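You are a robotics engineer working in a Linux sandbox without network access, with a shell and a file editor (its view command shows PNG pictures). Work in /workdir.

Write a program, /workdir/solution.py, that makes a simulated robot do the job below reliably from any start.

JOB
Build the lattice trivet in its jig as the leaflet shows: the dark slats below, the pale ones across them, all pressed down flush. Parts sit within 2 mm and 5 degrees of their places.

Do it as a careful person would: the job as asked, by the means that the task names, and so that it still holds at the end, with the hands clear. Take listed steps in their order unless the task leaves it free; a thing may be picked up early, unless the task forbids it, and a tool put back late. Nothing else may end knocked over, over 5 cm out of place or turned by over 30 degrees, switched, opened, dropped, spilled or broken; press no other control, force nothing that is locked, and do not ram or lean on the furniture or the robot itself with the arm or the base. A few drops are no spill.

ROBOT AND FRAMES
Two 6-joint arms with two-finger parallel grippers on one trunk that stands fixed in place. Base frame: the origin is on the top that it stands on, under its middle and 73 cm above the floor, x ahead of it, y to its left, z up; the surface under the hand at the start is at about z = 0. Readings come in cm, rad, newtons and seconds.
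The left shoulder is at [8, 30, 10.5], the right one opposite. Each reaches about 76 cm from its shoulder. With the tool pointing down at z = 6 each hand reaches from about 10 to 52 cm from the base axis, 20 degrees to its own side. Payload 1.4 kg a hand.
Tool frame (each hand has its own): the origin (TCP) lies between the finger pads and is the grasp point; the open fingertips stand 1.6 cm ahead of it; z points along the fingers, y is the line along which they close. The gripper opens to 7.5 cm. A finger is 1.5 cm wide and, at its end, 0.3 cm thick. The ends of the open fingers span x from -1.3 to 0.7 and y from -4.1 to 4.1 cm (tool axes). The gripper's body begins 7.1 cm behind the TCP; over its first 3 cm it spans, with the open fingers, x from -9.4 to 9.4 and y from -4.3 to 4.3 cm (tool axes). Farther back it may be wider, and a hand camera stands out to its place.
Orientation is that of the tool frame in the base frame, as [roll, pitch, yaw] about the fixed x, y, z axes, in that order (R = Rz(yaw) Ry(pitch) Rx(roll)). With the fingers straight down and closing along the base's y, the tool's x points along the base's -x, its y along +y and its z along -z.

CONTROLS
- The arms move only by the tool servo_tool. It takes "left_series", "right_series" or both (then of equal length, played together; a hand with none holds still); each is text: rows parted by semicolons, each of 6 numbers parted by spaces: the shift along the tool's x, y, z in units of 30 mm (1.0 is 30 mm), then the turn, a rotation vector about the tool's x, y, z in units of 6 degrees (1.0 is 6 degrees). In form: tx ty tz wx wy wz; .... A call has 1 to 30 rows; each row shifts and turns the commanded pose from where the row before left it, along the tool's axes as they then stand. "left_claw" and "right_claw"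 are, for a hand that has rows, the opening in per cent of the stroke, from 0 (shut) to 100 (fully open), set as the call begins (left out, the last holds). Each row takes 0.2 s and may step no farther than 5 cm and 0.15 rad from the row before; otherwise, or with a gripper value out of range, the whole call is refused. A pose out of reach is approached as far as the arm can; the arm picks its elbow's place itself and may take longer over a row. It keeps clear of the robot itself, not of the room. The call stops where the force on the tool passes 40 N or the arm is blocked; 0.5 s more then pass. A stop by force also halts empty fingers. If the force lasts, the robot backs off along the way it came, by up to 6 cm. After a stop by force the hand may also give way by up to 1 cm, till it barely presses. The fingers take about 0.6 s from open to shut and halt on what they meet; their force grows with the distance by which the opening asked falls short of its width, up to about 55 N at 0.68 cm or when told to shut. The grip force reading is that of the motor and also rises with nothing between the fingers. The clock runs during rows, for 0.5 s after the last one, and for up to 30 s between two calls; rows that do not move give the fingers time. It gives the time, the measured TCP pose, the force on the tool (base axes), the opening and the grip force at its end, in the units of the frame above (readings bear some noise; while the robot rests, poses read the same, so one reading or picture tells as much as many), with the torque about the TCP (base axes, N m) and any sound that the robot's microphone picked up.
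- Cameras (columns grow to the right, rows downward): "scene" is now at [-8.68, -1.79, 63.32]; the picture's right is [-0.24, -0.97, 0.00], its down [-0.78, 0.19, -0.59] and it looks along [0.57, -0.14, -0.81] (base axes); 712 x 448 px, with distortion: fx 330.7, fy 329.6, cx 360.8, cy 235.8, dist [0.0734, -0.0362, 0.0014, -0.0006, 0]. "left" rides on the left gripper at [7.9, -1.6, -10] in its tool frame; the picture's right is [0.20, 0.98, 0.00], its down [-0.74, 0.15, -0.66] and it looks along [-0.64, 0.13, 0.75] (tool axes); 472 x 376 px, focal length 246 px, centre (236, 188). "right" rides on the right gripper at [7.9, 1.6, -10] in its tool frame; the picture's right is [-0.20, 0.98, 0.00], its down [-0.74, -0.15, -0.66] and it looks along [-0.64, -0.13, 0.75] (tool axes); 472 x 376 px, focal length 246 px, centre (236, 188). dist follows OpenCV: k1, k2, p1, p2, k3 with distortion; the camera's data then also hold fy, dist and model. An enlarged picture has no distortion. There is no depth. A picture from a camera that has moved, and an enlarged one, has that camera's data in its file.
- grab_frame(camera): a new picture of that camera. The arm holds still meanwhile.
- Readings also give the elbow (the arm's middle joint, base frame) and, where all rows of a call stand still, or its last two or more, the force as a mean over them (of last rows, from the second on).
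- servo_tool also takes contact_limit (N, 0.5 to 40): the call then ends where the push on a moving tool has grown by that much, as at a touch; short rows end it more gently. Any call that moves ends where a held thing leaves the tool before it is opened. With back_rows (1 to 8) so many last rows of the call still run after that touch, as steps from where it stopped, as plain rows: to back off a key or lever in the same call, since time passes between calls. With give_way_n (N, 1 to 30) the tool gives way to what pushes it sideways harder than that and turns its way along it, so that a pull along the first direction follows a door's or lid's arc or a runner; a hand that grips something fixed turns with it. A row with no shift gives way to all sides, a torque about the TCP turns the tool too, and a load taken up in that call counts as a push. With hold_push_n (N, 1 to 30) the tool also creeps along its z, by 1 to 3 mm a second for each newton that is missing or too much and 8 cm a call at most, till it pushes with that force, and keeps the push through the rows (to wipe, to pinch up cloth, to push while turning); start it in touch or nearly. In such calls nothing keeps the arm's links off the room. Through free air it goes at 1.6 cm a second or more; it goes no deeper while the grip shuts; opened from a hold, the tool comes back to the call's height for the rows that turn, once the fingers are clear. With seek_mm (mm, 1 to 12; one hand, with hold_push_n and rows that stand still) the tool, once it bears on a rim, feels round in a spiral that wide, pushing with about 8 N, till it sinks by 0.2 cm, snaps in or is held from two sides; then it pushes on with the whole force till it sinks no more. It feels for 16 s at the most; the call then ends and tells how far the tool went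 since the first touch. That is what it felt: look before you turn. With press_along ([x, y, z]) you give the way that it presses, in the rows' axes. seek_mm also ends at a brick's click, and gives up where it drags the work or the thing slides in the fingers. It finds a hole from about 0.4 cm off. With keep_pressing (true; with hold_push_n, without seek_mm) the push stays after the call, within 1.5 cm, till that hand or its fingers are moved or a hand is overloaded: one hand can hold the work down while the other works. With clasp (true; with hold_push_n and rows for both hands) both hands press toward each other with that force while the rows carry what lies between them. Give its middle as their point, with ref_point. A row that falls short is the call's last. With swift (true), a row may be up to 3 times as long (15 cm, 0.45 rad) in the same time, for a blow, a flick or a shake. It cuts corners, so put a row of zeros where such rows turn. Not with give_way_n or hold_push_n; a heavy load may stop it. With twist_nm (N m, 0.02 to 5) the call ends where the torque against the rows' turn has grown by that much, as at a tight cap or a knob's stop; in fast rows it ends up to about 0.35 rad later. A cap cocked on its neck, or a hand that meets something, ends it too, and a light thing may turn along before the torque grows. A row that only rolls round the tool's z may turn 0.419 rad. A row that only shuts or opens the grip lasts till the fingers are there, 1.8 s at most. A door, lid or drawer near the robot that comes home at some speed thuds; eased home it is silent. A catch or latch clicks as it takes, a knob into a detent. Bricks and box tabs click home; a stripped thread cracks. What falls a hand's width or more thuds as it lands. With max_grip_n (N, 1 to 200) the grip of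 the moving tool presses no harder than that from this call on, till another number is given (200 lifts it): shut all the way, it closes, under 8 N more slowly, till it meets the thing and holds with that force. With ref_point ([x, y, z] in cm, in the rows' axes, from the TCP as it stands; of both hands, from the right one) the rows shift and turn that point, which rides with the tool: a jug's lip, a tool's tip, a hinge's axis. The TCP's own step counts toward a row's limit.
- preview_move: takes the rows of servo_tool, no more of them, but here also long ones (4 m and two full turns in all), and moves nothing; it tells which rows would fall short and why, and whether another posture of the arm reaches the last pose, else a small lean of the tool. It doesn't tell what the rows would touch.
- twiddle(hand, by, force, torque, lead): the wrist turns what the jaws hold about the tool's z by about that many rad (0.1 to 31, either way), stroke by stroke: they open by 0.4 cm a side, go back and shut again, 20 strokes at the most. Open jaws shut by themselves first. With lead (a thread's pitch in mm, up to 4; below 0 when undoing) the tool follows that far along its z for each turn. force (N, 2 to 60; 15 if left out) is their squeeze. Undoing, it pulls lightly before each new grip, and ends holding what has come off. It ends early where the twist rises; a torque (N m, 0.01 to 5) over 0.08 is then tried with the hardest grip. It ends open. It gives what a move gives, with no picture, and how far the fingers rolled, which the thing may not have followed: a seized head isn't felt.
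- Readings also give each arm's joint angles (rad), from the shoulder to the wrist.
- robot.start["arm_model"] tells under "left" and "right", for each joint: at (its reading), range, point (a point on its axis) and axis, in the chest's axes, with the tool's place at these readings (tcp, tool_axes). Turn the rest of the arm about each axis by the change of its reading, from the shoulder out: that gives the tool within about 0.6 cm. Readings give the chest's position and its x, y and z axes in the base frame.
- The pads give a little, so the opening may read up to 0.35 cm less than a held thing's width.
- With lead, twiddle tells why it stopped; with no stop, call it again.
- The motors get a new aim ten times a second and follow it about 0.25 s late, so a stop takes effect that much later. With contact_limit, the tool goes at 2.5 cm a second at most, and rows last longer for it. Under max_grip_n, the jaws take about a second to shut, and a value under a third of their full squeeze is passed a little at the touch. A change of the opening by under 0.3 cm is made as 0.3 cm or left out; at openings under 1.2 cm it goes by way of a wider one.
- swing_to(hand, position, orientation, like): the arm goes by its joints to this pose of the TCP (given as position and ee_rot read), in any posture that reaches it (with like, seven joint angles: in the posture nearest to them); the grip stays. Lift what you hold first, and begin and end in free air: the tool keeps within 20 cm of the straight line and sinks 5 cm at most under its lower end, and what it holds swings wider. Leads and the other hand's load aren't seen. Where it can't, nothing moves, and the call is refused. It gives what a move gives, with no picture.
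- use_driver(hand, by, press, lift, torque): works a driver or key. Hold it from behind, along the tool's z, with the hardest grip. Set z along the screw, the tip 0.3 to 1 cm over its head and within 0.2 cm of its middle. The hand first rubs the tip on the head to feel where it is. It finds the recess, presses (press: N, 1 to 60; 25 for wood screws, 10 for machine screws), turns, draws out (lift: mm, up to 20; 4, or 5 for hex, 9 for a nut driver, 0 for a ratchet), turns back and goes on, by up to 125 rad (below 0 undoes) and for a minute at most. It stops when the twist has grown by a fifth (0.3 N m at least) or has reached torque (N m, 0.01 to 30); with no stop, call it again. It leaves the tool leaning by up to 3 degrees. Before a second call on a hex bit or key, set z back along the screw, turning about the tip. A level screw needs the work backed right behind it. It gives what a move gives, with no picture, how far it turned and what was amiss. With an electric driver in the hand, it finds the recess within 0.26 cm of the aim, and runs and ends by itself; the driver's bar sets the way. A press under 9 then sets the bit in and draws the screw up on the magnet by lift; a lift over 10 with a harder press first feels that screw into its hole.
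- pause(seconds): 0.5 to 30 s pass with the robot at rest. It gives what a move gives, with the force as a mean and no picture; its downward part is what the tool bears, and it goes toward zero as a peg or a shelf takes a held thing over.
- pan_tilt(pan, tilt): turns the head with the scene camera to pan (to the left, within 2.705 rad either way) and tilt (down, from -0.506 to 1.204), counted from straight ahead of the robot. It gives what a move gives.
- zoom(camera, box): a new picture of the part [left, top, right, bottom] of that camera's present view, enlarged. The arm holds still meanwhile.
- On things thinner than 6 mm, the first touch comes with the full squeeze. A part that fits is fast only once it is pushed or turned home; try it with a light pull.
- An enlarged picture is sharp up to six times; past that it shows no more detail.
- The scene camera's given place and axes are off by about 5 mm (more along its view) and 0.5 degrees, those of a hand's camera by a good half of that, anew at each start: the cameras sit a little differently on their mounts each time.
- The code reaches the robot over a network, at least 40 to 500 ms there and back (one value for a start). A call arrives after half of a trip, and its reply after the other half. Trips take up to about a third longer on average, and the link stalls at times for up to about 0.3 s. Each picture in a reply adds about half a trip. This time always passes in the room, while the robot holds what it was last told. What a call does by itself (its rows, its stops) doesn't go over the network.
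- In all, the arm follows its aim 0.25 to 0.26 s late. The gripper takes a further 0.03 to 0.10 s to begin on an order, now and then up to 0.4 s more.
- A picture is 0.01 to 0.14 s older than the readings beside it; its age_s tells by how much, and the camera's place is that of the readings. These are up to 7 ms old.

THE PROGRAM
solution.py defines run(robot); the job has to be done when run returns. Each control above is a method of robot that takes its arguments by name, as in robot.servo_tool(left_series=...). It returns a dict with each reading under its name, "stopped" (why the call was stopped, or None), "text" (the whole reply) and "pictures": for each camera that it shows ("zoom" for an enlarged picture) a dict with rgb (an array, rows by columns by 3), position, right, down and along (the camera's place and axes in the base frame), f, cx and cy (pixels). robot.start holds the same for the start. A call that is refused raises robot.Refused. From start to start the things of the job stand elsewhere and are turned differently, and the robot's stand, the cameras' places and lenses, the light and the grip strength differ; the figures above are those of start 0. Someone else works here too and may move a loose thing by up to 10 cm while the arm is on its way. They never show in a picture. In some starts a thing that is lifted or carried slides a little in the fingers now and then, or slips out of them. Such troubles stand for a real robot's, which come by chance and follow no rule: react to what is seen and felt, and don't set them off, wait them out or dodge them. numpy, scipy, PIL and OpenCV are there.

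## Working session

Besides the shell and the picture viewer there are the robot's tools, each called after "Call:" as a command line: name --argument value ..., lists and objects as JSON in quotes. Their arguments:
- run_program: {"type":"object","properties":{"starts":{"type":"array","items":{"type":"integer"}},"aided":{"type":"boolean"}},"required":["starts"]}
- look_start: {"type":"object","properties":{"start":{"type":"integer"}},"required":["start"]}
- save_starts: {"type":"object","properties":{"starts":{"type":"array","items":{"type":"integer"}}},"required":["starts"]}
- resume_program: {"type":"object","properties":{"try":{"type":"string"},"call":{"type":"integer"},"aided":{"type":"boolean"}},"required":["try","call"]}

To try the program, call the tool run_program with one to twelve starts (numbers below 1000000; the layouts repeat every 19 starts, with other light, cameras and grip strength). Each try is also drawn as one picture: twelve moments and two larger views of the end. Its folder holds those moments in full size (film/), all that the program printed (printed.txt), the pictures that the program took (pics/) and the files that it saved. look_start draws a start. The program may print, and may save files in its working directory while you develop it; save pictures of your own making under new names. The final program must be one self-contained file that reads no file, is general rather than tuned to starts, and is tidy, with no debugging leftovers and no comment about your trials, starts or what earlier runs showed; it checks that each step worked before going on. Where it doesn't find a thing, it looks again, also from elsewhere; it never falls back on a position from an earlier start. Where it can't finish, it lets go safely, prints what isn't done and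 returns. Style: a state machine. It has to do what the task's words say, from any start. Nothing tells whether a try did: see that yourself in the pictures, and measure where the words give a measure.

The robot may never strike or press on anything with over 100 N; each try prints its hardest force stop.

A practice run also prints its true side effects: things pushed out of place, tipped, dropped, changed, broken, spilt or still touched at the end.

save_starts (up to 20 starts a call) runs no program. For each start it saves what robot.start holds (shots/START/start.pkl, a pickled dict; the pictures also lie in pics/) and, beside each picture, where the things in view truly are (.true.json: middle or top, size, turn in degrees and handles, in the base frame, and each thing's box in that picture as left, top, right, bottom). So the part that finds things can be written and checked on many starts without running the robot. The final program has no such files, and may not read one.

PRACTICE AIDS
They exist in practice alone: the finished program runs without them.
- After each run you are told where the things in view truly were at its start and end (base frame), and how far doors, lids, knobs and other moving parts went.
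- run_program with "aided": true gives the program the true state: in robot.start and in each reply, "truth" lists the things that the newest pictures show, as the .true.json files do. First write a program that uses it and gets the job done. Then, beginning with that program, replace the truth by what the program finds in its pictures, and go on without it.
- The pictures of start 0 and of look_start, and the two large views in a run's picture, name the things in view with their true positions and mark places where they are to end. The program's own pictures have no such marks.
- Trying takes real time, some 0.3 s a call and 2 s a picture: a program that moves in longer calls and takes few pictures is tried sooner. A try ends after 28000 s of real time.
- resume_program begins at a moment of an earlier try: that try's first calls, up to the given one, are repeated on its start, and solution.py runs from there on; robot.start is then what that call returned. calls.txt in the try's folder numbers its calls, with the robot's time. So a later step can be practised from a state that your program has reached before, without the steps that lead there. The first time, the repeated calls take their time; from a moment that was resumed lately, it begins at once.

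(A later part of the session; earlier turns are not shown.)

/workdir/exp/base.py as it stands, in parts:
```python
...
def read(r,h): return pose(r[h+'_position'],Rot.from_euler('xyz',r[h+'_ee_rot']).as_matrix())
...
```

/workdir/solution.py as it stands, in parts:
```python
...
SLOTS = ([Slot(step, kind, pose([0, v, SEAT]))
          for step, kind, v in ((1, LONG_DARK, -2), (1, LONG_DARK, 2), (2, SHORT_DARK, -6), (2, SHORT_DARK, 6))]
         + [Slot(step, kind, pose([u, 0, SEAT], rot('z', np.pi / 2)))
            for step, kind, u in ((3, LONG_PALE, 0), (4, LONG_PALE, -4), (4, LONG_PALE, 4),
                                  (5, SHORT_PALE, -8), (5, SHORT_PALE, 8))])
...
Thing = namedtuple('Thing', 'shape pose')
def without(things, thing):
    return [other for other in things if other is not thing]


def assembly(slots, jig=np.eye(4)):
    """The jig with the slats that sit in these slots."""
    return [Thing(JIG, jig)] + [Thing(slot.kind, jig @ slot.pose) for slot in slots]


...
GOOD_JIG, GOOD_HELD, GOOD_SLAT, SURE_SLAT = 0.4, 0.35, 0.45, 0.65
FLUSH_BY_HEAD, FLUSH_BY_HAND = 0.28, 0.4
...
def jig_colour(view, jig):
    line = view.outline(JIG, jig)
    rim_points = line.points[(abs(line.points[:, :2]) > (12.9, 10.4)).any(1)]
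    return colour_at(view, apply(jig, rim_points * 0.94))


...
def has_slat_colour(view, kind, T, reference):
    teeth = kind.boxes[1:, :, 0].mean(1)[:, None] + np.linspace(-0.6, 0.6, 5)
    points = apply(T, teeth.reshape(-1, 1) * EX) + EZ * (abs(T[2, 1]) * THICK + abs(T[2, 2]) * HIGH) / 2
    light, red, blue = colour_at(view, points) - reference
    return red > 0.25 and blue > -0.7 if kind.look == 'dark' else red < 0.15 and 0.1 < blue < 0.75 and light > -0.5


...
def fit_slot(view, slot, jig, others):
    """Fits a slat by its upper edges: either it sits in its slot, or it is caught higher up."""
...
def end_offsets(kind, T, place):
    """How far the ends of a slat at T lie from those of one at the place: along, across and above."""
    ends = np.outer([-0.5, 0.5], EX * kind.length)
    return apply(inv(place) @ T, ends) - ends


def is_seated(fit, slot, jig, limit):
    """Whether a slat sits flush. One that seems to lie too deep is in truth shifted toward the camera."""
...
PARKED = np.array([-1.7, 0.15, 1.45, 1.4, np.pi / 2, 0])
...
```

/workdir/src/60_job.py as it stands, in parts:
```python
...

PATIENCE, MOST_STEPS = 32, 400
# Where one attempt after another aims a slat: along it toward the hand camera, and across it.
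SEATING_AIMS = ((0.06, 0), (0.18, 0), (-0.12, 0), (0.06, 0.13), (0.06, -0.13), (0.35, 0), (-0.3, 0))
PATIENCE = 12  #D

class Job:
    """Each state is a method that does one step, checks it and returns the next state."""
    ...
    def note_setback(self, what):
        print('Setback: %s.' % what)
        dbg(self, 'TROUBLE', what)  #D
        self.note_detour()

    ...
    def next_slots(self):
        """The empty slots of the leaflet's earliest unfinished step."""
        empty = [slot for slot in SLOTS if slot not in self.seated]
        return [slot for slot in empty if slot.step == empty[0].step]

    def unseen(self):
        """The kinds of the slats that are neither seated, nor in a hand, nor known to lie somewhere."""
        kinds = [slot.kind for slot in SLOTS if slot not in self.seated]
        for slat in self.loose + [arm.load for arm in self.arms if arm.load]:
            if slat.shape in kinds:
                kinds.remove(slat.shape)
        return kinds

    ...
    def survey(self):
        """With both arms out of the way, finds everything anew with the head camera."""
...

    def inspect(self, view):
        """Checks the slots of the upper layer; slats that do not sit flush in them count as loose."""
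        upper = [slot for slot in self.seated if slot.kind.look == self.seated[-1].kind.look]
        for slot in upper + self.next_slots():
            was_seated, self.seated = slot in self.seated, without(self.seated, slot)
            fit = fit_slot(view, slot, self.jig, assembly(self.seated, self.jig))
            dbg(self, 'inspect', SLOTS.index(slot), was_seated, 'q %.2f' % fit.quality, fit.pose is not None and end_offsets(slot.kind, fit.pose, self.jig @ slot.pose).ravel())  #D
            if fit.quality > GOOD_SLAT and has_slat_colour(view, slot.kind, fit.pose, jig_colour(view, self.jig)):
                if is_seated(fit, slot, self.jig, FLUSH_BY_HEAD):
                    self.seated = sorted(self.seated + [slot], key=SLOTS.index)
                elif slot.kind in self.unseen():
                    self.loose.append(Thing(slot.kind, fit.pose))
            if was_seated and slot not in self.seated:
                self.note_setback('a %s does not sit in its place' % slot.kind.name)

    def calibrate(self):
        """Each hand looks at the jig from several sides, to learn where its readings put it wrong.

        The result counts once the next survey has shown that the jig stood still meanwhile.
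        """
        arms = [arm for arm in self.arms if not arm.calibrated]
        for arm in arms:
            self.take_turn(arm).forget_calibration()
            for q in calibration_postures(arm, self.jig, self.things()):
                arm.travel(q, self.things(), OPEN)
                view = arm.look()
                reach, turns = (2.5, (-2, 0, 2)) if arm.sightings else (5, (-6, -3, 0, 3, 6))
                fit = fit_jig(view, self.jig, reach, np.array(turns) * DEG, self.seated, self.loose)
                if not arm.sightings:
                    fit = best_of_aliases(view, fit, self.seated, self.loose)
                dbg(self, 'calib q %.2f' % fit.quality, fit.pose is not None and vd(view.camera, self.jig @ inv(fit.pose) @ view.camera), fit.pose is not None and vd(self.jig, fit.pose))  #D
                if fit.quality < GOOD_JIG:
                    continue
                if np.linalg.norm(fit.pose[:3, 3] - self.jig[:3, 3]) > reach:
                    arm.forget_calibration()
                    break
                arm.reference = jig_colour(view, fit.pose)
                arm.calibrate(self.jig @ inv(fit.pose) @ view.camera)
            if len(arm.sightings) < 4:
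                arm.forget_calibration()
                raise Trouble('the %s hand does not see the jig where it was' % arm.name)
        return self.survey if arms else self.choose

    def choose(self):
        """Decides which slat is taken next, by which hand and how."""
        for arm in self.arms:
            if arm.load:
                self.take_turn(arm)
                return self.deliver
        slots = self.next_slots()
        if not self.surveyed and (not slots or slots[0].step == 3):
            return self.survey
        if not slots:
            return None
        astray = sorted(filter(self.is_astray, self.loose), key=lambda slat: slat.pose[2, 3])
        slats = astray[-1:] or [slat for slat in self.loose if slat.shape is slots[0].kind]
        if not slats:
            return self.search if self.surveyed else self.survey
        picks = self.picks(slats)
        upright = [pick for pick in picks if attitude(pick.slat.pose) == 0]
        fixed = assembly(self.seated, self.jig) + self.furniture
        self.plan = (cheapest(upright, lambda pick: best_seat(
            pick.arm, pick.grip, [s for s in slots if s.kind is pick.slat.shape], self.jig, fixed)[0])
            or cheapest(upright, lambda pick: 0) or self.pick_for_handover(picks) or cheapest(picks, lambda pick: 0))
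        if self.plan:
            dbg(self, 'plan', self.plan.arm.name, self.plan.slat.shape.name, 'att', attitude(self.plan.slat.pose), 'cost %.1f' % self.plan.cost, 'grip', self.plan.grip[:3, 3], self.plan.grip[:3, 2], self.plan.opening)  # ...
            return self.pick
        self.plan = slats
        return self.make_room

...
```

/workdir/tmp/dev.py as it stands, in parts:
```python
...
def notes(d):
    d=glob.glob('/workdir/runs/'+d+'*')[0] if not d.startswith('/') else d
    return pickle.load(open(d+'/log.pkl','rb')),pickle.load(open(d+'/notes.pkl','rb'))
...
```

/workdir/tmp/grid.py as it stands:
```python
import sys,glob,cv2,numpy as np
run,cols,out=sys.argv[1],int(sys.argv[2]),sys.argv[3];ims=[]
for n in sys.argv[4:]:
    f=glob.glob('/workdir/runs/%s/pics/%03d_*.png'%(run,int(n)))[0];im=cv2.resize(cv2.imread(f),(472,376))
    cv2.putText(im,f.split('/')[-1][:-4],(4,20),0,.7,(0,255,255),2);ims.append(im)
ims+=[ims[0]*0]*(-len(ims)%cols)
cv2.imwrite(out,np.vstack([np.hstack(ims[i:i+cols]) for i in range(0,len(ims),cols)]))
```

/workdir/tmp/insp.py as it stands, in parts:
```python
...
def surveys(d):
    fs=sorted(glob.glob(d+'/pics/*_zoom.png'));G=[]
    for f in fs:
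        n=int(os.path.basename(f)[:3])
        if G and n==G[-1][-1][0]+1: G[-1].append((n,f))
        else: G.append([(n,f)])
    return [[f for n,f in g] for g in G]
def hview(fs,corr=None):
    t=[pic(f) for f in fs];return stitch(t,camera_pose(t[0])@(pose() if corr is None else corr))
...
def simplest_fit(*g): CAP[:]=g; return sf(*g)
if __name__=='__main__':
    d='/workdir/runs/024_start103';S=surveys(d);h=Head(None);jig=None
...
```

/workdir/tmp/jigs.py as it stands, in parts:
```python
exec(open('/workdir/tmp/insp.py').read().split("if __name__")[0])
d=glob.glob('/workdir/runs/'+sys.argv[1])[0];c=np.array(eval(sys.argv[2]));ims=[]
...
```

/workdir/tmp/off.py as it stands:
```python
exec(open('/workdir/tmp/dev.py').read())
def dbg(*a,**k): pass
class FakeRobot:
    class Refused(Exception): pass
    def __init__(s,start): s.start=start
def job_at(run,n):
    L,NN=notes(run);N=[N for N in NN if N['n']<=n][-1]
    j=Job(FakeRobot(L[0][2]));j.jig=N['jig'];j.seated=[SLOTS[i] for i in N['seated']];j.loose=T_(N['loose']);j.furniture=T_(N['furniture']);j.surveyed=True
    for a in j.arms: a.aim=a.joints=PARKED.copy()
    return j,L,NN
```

View /workdir/tmp/a.png

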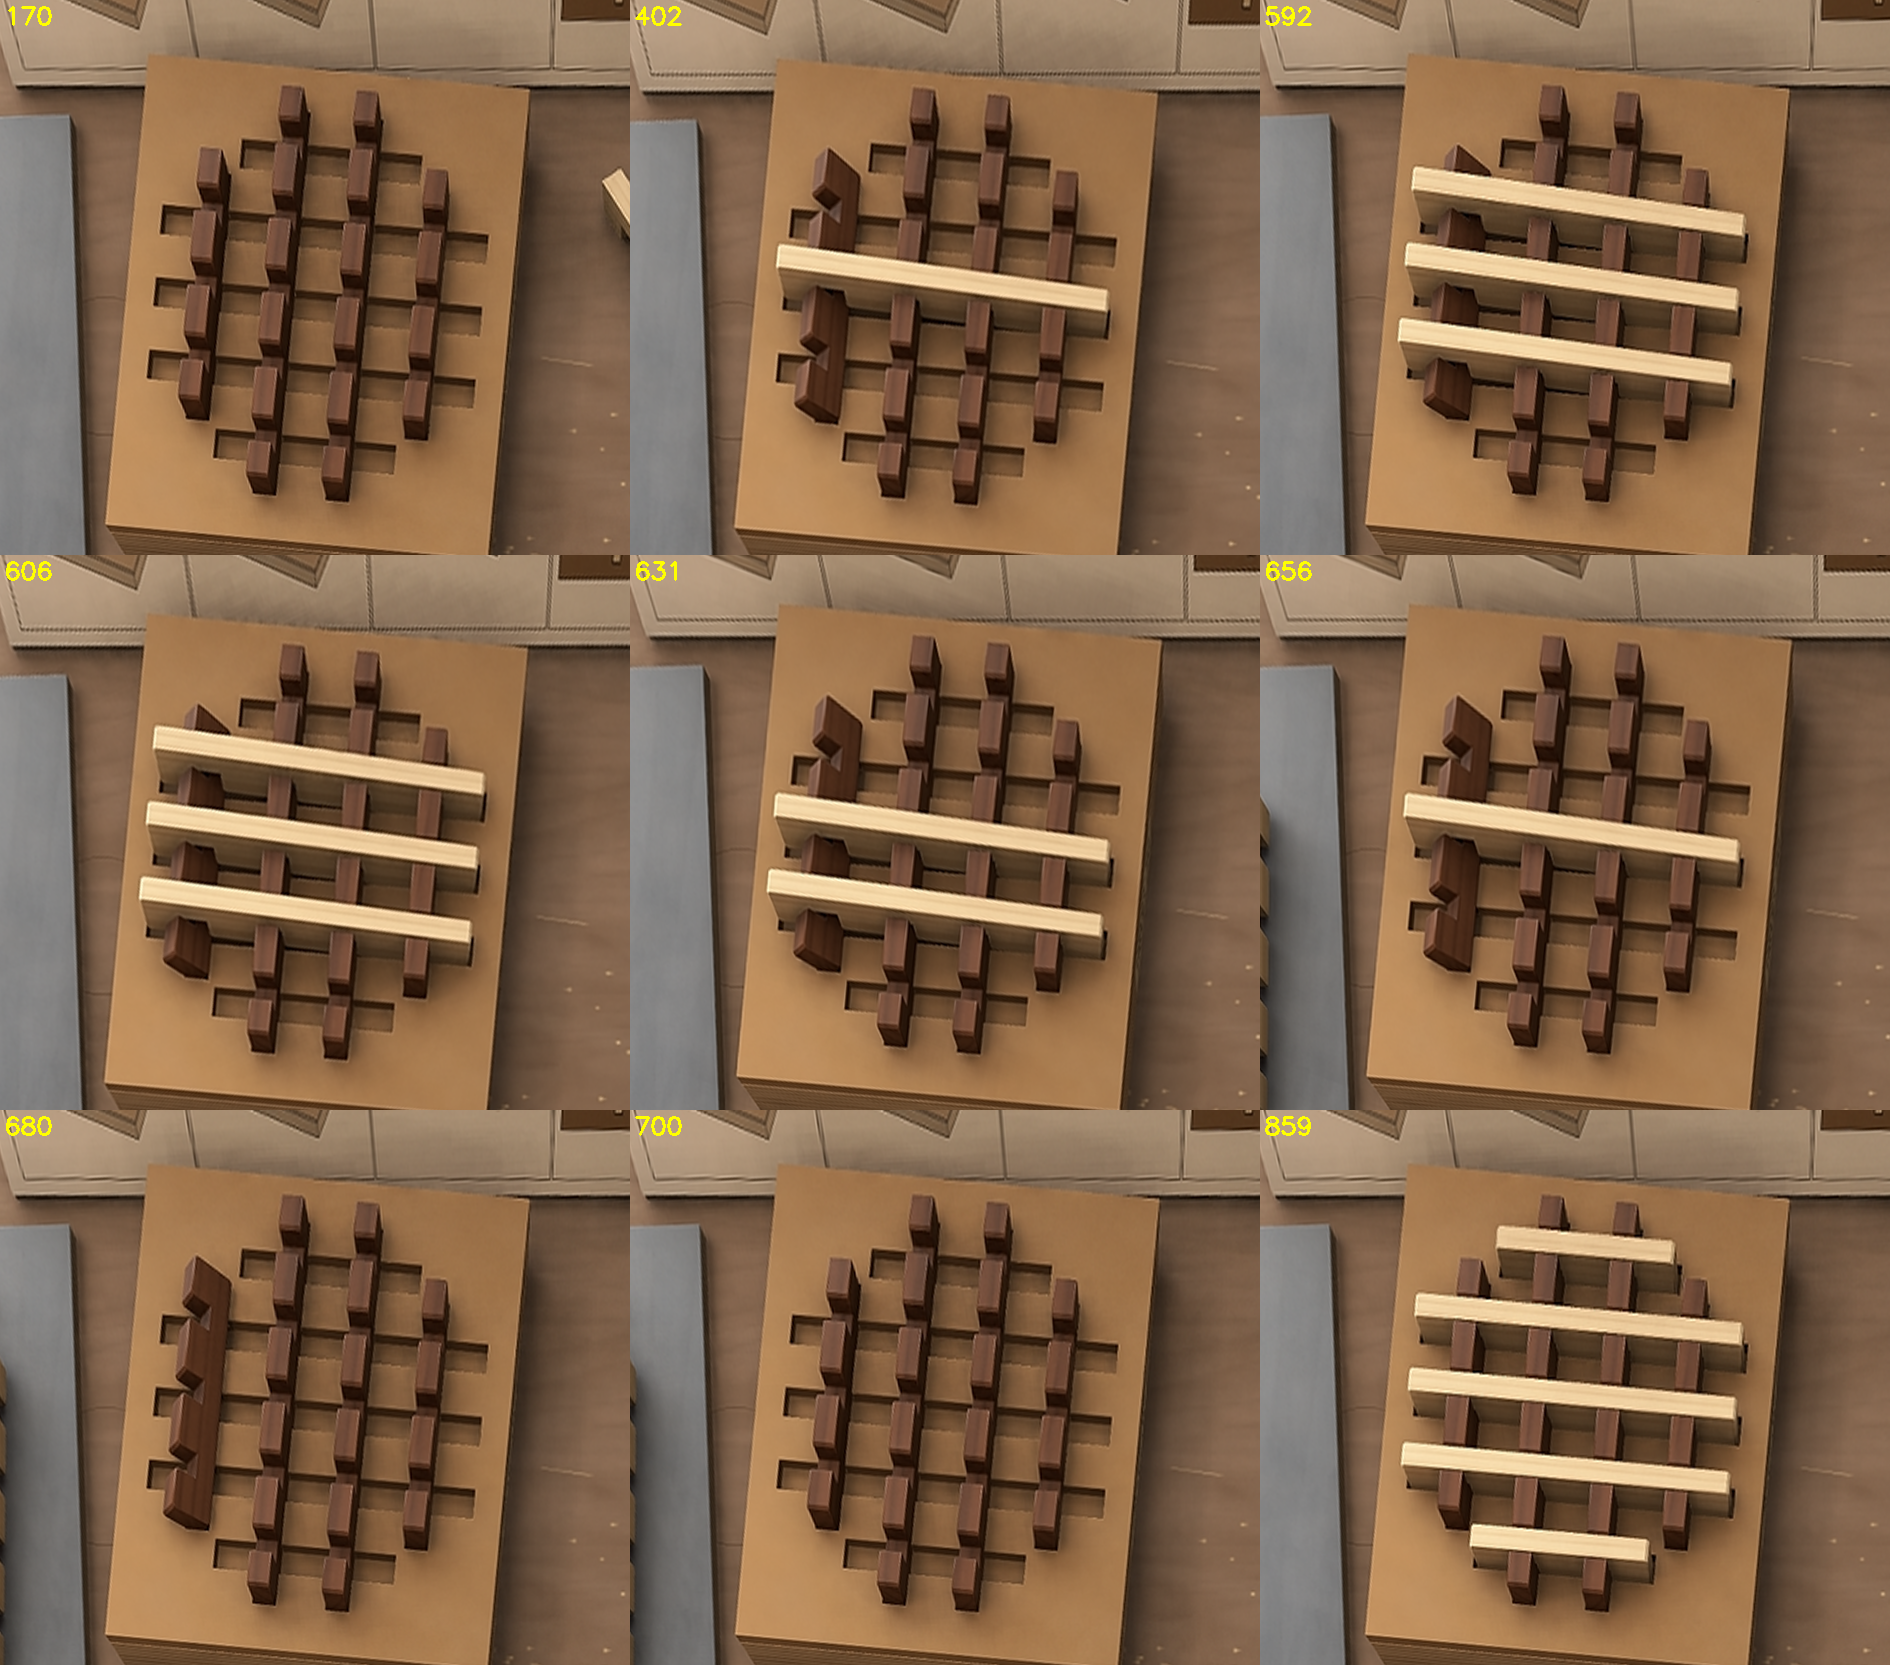

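View /workdir/tmp/b.png

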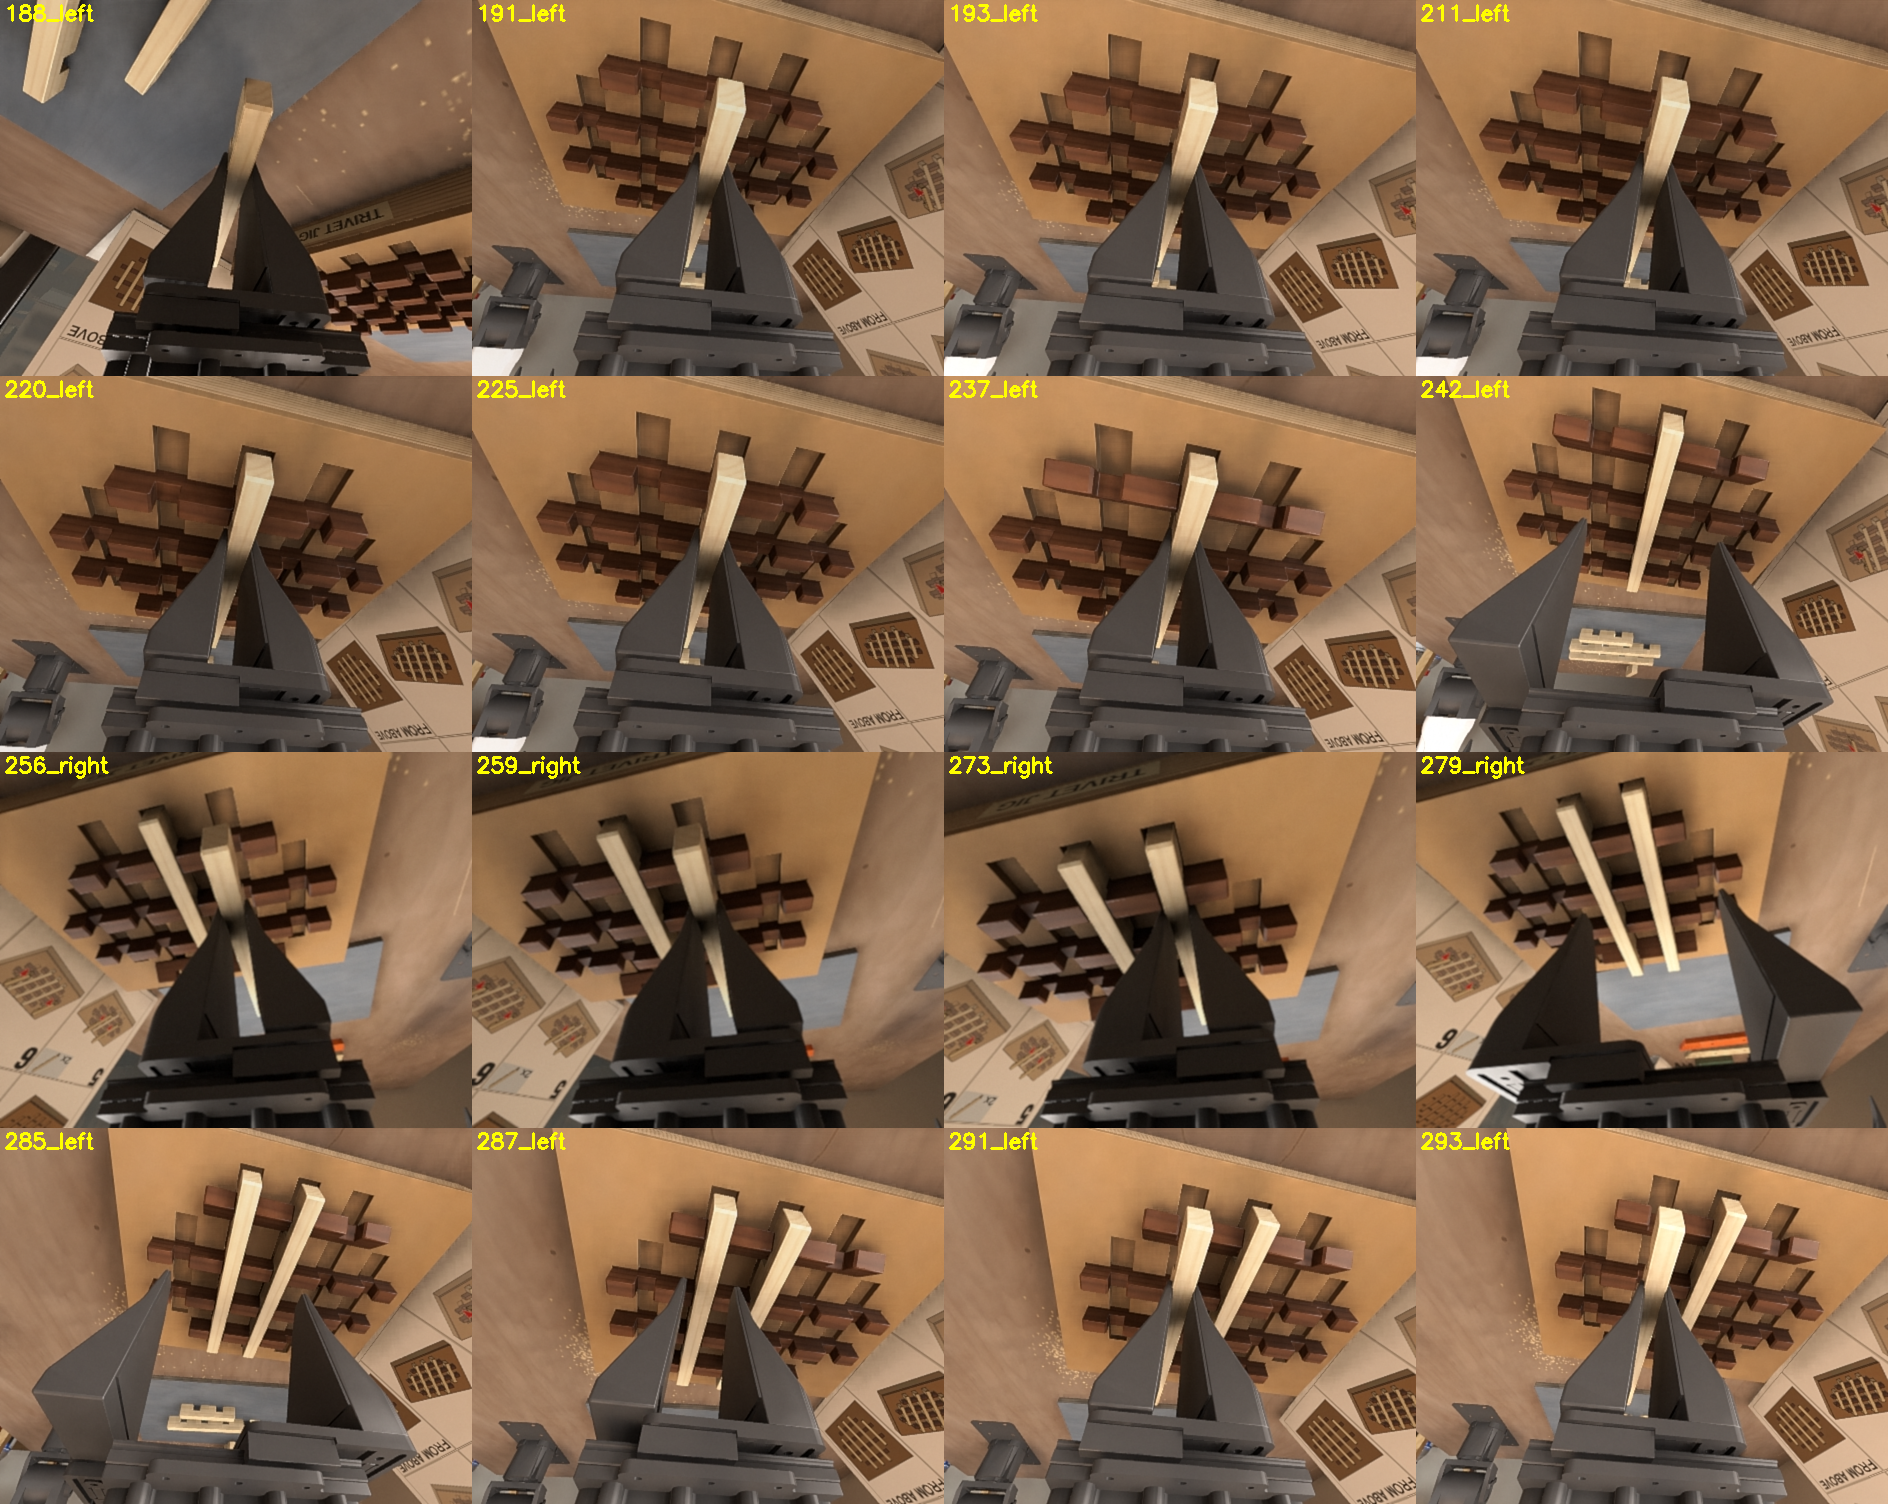

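```bash
cd /workdir; cp solution.py tmp/solution_025.py; rm -rf tmp/src_025; cp -r src tmp/src_025; python - <<'E'
p='src/60_job.py'
s=open(p).read()
a=s.index("    def inspect(self, view):");b=s.index("    def calibrate(self):")
s=s[:a]+'''    def inspect(self, view):
        """Checks the slots that are being filled, and the uppermost layer that has slats in it."""
        for slot in [slot for slot in self.seated if slot.kind.look == 'pale'] + self.next_slots():
            self.inspect_slot(view, slot)
        if all(slot.kind.look == 'dark' for slot in self.seated):
            for slot in list(self.seated):
                self.inspect_slot(view, slot)

    def inspect_slot(self, view, slot):
        """A slat that lies in its slot but does not sit flush counts as loose."""
        was_seated, self.seated = slot in self.seated, without(self.seated, slot)
        fit = fit_slot(view, slot, self.jig, assembly(self.seated, self.jig) + self.loose)
        dbg(self, 'inspect', SLOTS.index(slot), was_seated, 'q %.2f' % fit.quality, fit.pose is not None and end_offsets(slot.kind, fit.pose, self.jig @ slot.pose).ravel())  #D
        if fit.quality > GOOD_SLAT and has_slat_colour(view, slot.kind, fit.pose, jig_colour(view, self.jig)):
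            if is_seated(fit, slot, self.jig, FLUSH_BY_HEAD):
                self.seated = sorted(self.seated + [slot], key=SLOTS.index)
            elif slot.kind in self.unseen():
                self.loose.append(Thing(slot.kind, fit.pose))
        if was_seated and slot not in self.seated:
            self.note_setback('a %s does not sit in its place' % slot.kind.name)

'''+s[b:]
old="        if not self.surveyed and (not slots or slots[0].step == 3):\n"
assert old in s
s=s.replace(old,"        if not self.surveyed and len(self.seated) in CHECKPOINTS:\n")
s=s.replace("PATIENCE, MOST_STEPS = 32, 400\n","PATIENCE, MOST_STEPS = 32, 400\n# The head camera checks the work after each layer, and after the first pale slat, which can tip a dark one.\nCHECKPOINTS = (4, 5, 9)\n")
open(p,'w').write(s)
E
cat > tmp/rep110.py <<'E'
exec(open('/workdir/tmp/insp.py').read().split("if __name__")[0])
def dbg(j,*a,**k):
    if a[0] in('inspect','survey','plan'): print('   ',*[str(x).replace('array','') for x in a])
d='/workdir/runs/025_start110';S=surveys(d)
L,_=notes('023_start65')
j=Job(FakeRobot(L[0][2]))
for a in j.arms: a.aim=a.joints=PARKED.copy();a.calibrated=True
ims=[]
for k,n in ((0,0),(1,0),(2,4),(3,5),(4,7),(7,5),(7,4),(8,4),(9,4),(10,9)):
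    print(os.path.basename(S[k][0]),n);j.seated=list(SLOTS[:n]);j.head.look=lambda pan:hview(S[k],j.head.correction);j.failures=0
    j.survey()
    if n: print('    ->',j.choose())
E
python tmp/rep110.py | cut -c1-420
```

```text
007_zoom.png 0
    inspect 0 False q 0.05 [ 0.    0.02 -0.16  0.   -0.02 -0.14]
    inspect 1 False q 0.07 [ 0.   -0.   -0.19  0.    0.01 -0.18]
    survey 3 0 [('long dark slat', ([30.74, 26.47,  2.  ]), 0), ('long dark slat', ([36.53, 50.92,  1.89]), 0), ('long pale slat', ([39.02, -9.92,  1.79]), 0), ('short dark slat', ([28.86, 36.72,  2.  ]), 0), ('long pale slat', ([ 33.65, -28.3 ,   2.  ]), 0), ('long pale slat', ([ 34.47, -23.5 ,   2.  ]), 0), ('short dark slat', ([43.78, 34.05,  2.  ]), 0), ('short pale slat', ([ 32.87, -18.69,   2.  ]), 0), ('short 
056_zoom.png 0
    inspect 0 False q 0.05 [-0.    0.    0.01 -0.    0.01  0.03]
    inspect 1 False q 0.08 [ 0.    0.01 -0.24  0.    0.   -0.28]
    survey 3 0 [('long dark slat', ([30.74, 26.47,  2.  ]), 0), ('long dark slat', ([36.53, 50.92,  1.89]), 0), ('long pale slat', ([39.02, -9.92,  1.79]), 0), ('short dark slat', ([28.87, 36.72,  2.  ]), 0), ('long pale slat', ([ 33.65, -28.3 ,   2.  ]), 0), ('long pale slat', ([ 34.47, -23.5 ,   2.  ]), 0), ('short dark slat', ([43.78, 34.05,  2.  ]), 0), ('short pale slat', ([ 32.87, -18.69,   2.  ]), 0), ('short 
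170_zoom.png 4
    inspect 4 False q 0.30 [ 0.38 -0.02  1.55  0.38 -0.01  1.55]
    inspect 0 True q 0.73 [ 0.01 -0.02 -0.06  0.01 -0.02  0.05]
    inspect 1 True q 0.69 [-0.   -0.02  0.03 -0.    0.01  0.12]
    inspect 2 True q 0.74 [ 0.   -0.03 -0.02  0.    0.01  0.04]
    inspect 3 True q 0.71 [-0.    0.03 -0.07 -0.   -0.02  0.07]
    survey 3 4 [('long pale slat', ([38.99, -9.91,  1.83]), 0), ('long pale slat', ([ 33.65, -28.28,   2.  ]), 0), ('long pale slat', ([ 34.46, -23.49,   2.  ]), 0), ('short pale slat', ([ 32.87, -18.68,   2.  ]), 0), ('short pale slat', ([ 38.08, -36.6 ,   1.91]), 0)]
    plan right long pale slat att 0 cost 2.3 grip [-4.53  0.    1.59] [ 0.29  0.   -0.96] 2.7
    -> <bound method Job.pick of <__main__.Job object at 0x7f1a350dcc20>>
402_zoom.png 5
    inspect 4 True q 0.78 [ 0.04  0.13  0.88  0.02 -0.11  0.19]
Setback: a long pale slat does not sit in its place.
    inspect 5 False q 0.23 [ 0.   -0.   -0.15  0.   -0.   -0.14]
    inspect 6 False q 0.32 [ 0.37 -0.    1.73  0.37 -0.    1.71]
    inspect 0 True q 0.69 [-0.01  0.02 -0.01 -0.01  0.02  0.15]
    inspect 1 True q 0.66 [-0.    0.03  0.02 -0.    0.    0.01]
    inspect 2 True q 0.26 [ 0.41 -0.    0.49  0.41  0.03  0.47]
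Setback: a short dark slat does not sit in its place.
    inspect 3 True q 0.69 [-0.    0.04  0.05 -0.    0.01 -0.03]
    survey 3 3 [('long pale slat', ([37.65, 10.8 ,  5.03]), 0), ('long pale slat', ([ 34.5 , -23.51,   2.  ]), 0), ('long pale slat', ([15.33,  3.12,  1.1 ]), 0), ('short pale slat', ([ 38.12, -36.64,   1.91]), 0), ('short pale slat', ([ 32.9 , -18.69,   2.  ]), 0)]
    plan left long pale slat att 0 cost 2.3 grip [-4.42  0.    1.73] [ 0.05  0.   -1.  ] 2.7
    -> <bound method Job.pick of <__main__.Job object at 0x7f1a350dcc20>>
592_zoom.png 7
    inspect 4 True q 0.78 [ 0.03  0.1   0.81  0.01 -0.1   0.04]
Setback: a long pale slat does not sit in its place.
    inspect 5 True q 0.78 [ 0.03  0.11  0.81  0.01 -0.1   0.04]
Setback: a long pale slat does not sit in its place.
    inspect 6 True q 0.77 [ 0.02  0.12  0.77  0.   -0.11  0.07]
Setback: a long pale slat does not sit in its place.
    inspect 7 False q 0.23 [ 0.   -0.   -0.21  0.   -0.   -0.21]
    inspect 8 False q 0.31 [0.44 0.03 2.11 0.44 0.03 2.09]
    inspect 0 True q 0.68 [-0.   -0.01 -0.06 -0.    0.02  0.07]
    inspect 1 True q 0.67 [-0.   -0.   -0.05 -0.    0.02 -0.05]
    inspect 2 True q 0.24 [ 0.39 -0.01  0.41  0.39 -0.01  0.46]
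Setback: a short dark slat does not sit in its place.
    inspect 3 True q 0.66 [-0.    0.02 -0.04 -0.    0.02 -0.05]
    survey 3 3 [('long pale slat', ([37.64, 10.81,  4.92]), 0), ('long pale slat', ([41.62, 10.45,  4.93]), 0), ('long pale slat', ([33.66, 11.17,  4.92]), 0), ('short pale slat', ([ 38.13, -36.69,   1.92]), 0)]
    plan left long pale slat att 0 cost 2.3 grip [-4.39  0.    1.74] [-0.09  0.   -1.  ] 2.7
    -> <bound method Job.pick of <__main__.Job object at 0x7f1a350dcc20>>
656_zoom.png 5
    inspect 4 True q 0.76 [ 0.02  0.1   0.8   0.   -0.1   0.04]
Setback: a long pale slat does not sit in its place.
    inspect 5 False q 0.24 [-0.37 -0.04  1.38 -0.37 -0.03  1.32]
    inspect 6 False q 0.27 [-0.19  0.02  1.75 -0.19  0.01  1.75]
    inspect 0 True q 0.69 [-0.    0.01 -0.06 -0.    0.   -0.03]
    inspect 1 True q 0.68 [-0.    0.01 -0.06 -0.   -0.   -0.02]
    inspect 2 True q 0.25 [ 0.4  -0.01  0.41  0.4  -0.    0.43]
Setback: a short dark slat does not sit in its place.
    inspect 3 True q 0.68 [-0.    0.03 -0.06 -0.    0.   -0.04]
    survey 3 3 [('long pale slat', ([37.64, 10.82,  4.92]), 0), ('long pale slat', ([33.84, 29.87,  2.01]), 0), ('long pale slat', ([15.37,  8.86,  1.1 ]), 0), ('short pale slat', ([ 38.14, -36.64,   1.91]), 0), ('short pale slat', ([ 30.4 , -32.92,   2.  ]), 0)]
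    plan left long pale slat att 0 cost 1.9 grip [-4.49  0.    1.54] [-0.09  0.   -1.  ] 2.7
    -> <bound method Job.pick of <__main__.Job object at 0x7f1a350dcc20>>
656_zoom.png 4
    inspect 4 False q 0.76 [ 0.02  0.1   0.8   0.   -0.1   0.04]
    inspect 0 True q 0.69 [-0.    0.01 -0.06 -0.    0.   -0.03]
    inspect 1 True q 0.68 [-0.    0.01 -0.06 -0.   -0.   -0.01]
    inspect 2 True q 0.24 [ 0.4  -0.01  0.42  0.4  -0.    0.43]
Setback: a short dark slat does not sit in its place.
    inspect 3 True q 0.68 [-0.    0.03 -0.06 -0.    0.   -0.03]
    survey 3 3 [('long pale slat', ([37.64, 10.82,  4.92]), 0), ('long pale slat', ([33.84, 29.87,  2.01]), 0), ('long pale slat', ([15.36,  8.86,  1.1 ]), 0), ('short pale slat', ([ 38.15, -36.66,   1.91]), 0), ('short pale slat', ([ 30.4 , -32.93,   2.  ]), 0)]
    plan left long pale slat att 0 cost 2.0 grip [-4.49  0.    1.54] [-0.09  0.   -1.  ] 2.7
    -> <bound method Job.pick of <__main__.Job object at 0x7f1a350dcc20>>
680_zoom.png 4
    inspect 4 False q 0.28 [ 0.39 -0.01  1.54  0.39 -0.01  1.54]
    inspect 0 True q 0.72 [-0.   -0.   -0.05 -0.    0.02  0.02]
    inspect 1 True q 0.69 [-0.   -0.   -0.06 -0.    0.02  0.05]
    inspect 2 True q 0.22 [ 0.43 -0.04  0.52  0.43 -0.05  0.54]
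Setback: a short dark slat does not sit in its place.
    inspect 3 True q 0.71 [-0.    0.01 -0.05 -0.    0.    0.08]
    survey 3 3 [('long pale slat', ([33.82, 29.89,  2.01]), 0), ('long pale slat', ([39.71, 32.85,  2.  ]), 0), ('long pale slat', ([15.35,  8.87,  1.1 ]), 0), ('short pale slat', ([ 38.14, -36.69,   1.91]), 0), ('short pale slat', ([ 30.4 , -32.96,   2.01]), 0), ('short dark slat', ([38.26, 17.22,  4.5 ]), 1)]
    plan left short dark slat att 1 cost 2.9 grip [-5.29  1.57  0.  ] [-0.17 -0.98 -0.  ] 3.7
    -> <bound method Job.pick of <__main__.Job object at 0x7f1a350dcc20>>
700_zoom.png 4
    inspect 4 False q 0.29 [ 0.38 -0.01  1.56  0.38 -0.01  1.55]
    inspect 0 True q 0.71 [-0.    0.   -0.05 -0.    0.02  0.02]
    inspect 1 True q 0.69 [-0.    0.   -0.06 -0.    0.02  0.03]
    inspect 2 True q 0.74 [ 0.01 -0.03 -0.04  0.01 -0.03  0.02]
    inspect 3 True q 0.71 [-0.    0.01 -0.05 -0.    0.    0.07]
    survey 3 4 [('long pale slat', ([33.83, 29.87,  2.  ]), 0), ('long pale slat', ([39.73, 32.83,  2.  ]), 0), ('long pale slat', ([15.36,  8.86,  1.11]), 0), ('short pale slat', ([ 38.11, -36.66,   1.91]), 0), ('short pale slat', ([ 30.37, -32.93,   2.  ]), 0)]
    plan left long pale slat att 0 cost 1.4 grip [-4.5   0.    1.57] [ 0.17  0.   -0.98] 2.7
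    -> <bound method Job.pick of <__main__.Job object at 0x7f1a350dcc20>>
859_zoom.png 9
    inspect 4 True q 0.78 [-0.   -0.01  0.   -0.    0.01 -0.01]
    inspect 5 True q 0.79 [-0.01 -0.01  0.01 -0.01  0.   -0.  ]
    inspect 6 True q 0.78 [-0.01 -0.02  0.   -0.01  0.01 -0.01]
    inspect 7 True q 0.78 [-0.   -0.    0.   -0.    0.    0.02]
    inspect 8 True q 0.79 [ 0.   -0.01 -0.03  0.    0.01 -0.03]
    survey 3 9 []
    -> None
```

```bash
cd /workdir; python tmp/grid.py 025_start121 4 tmp/a.png 213 217 227 236 338 351 359 362; python tmp/grid.py 025_start113 4 tmp/b.png 277 286 292 295 299 301 309 318 328 335 344 353 367 372 383 390
```

```text
(no output)
```

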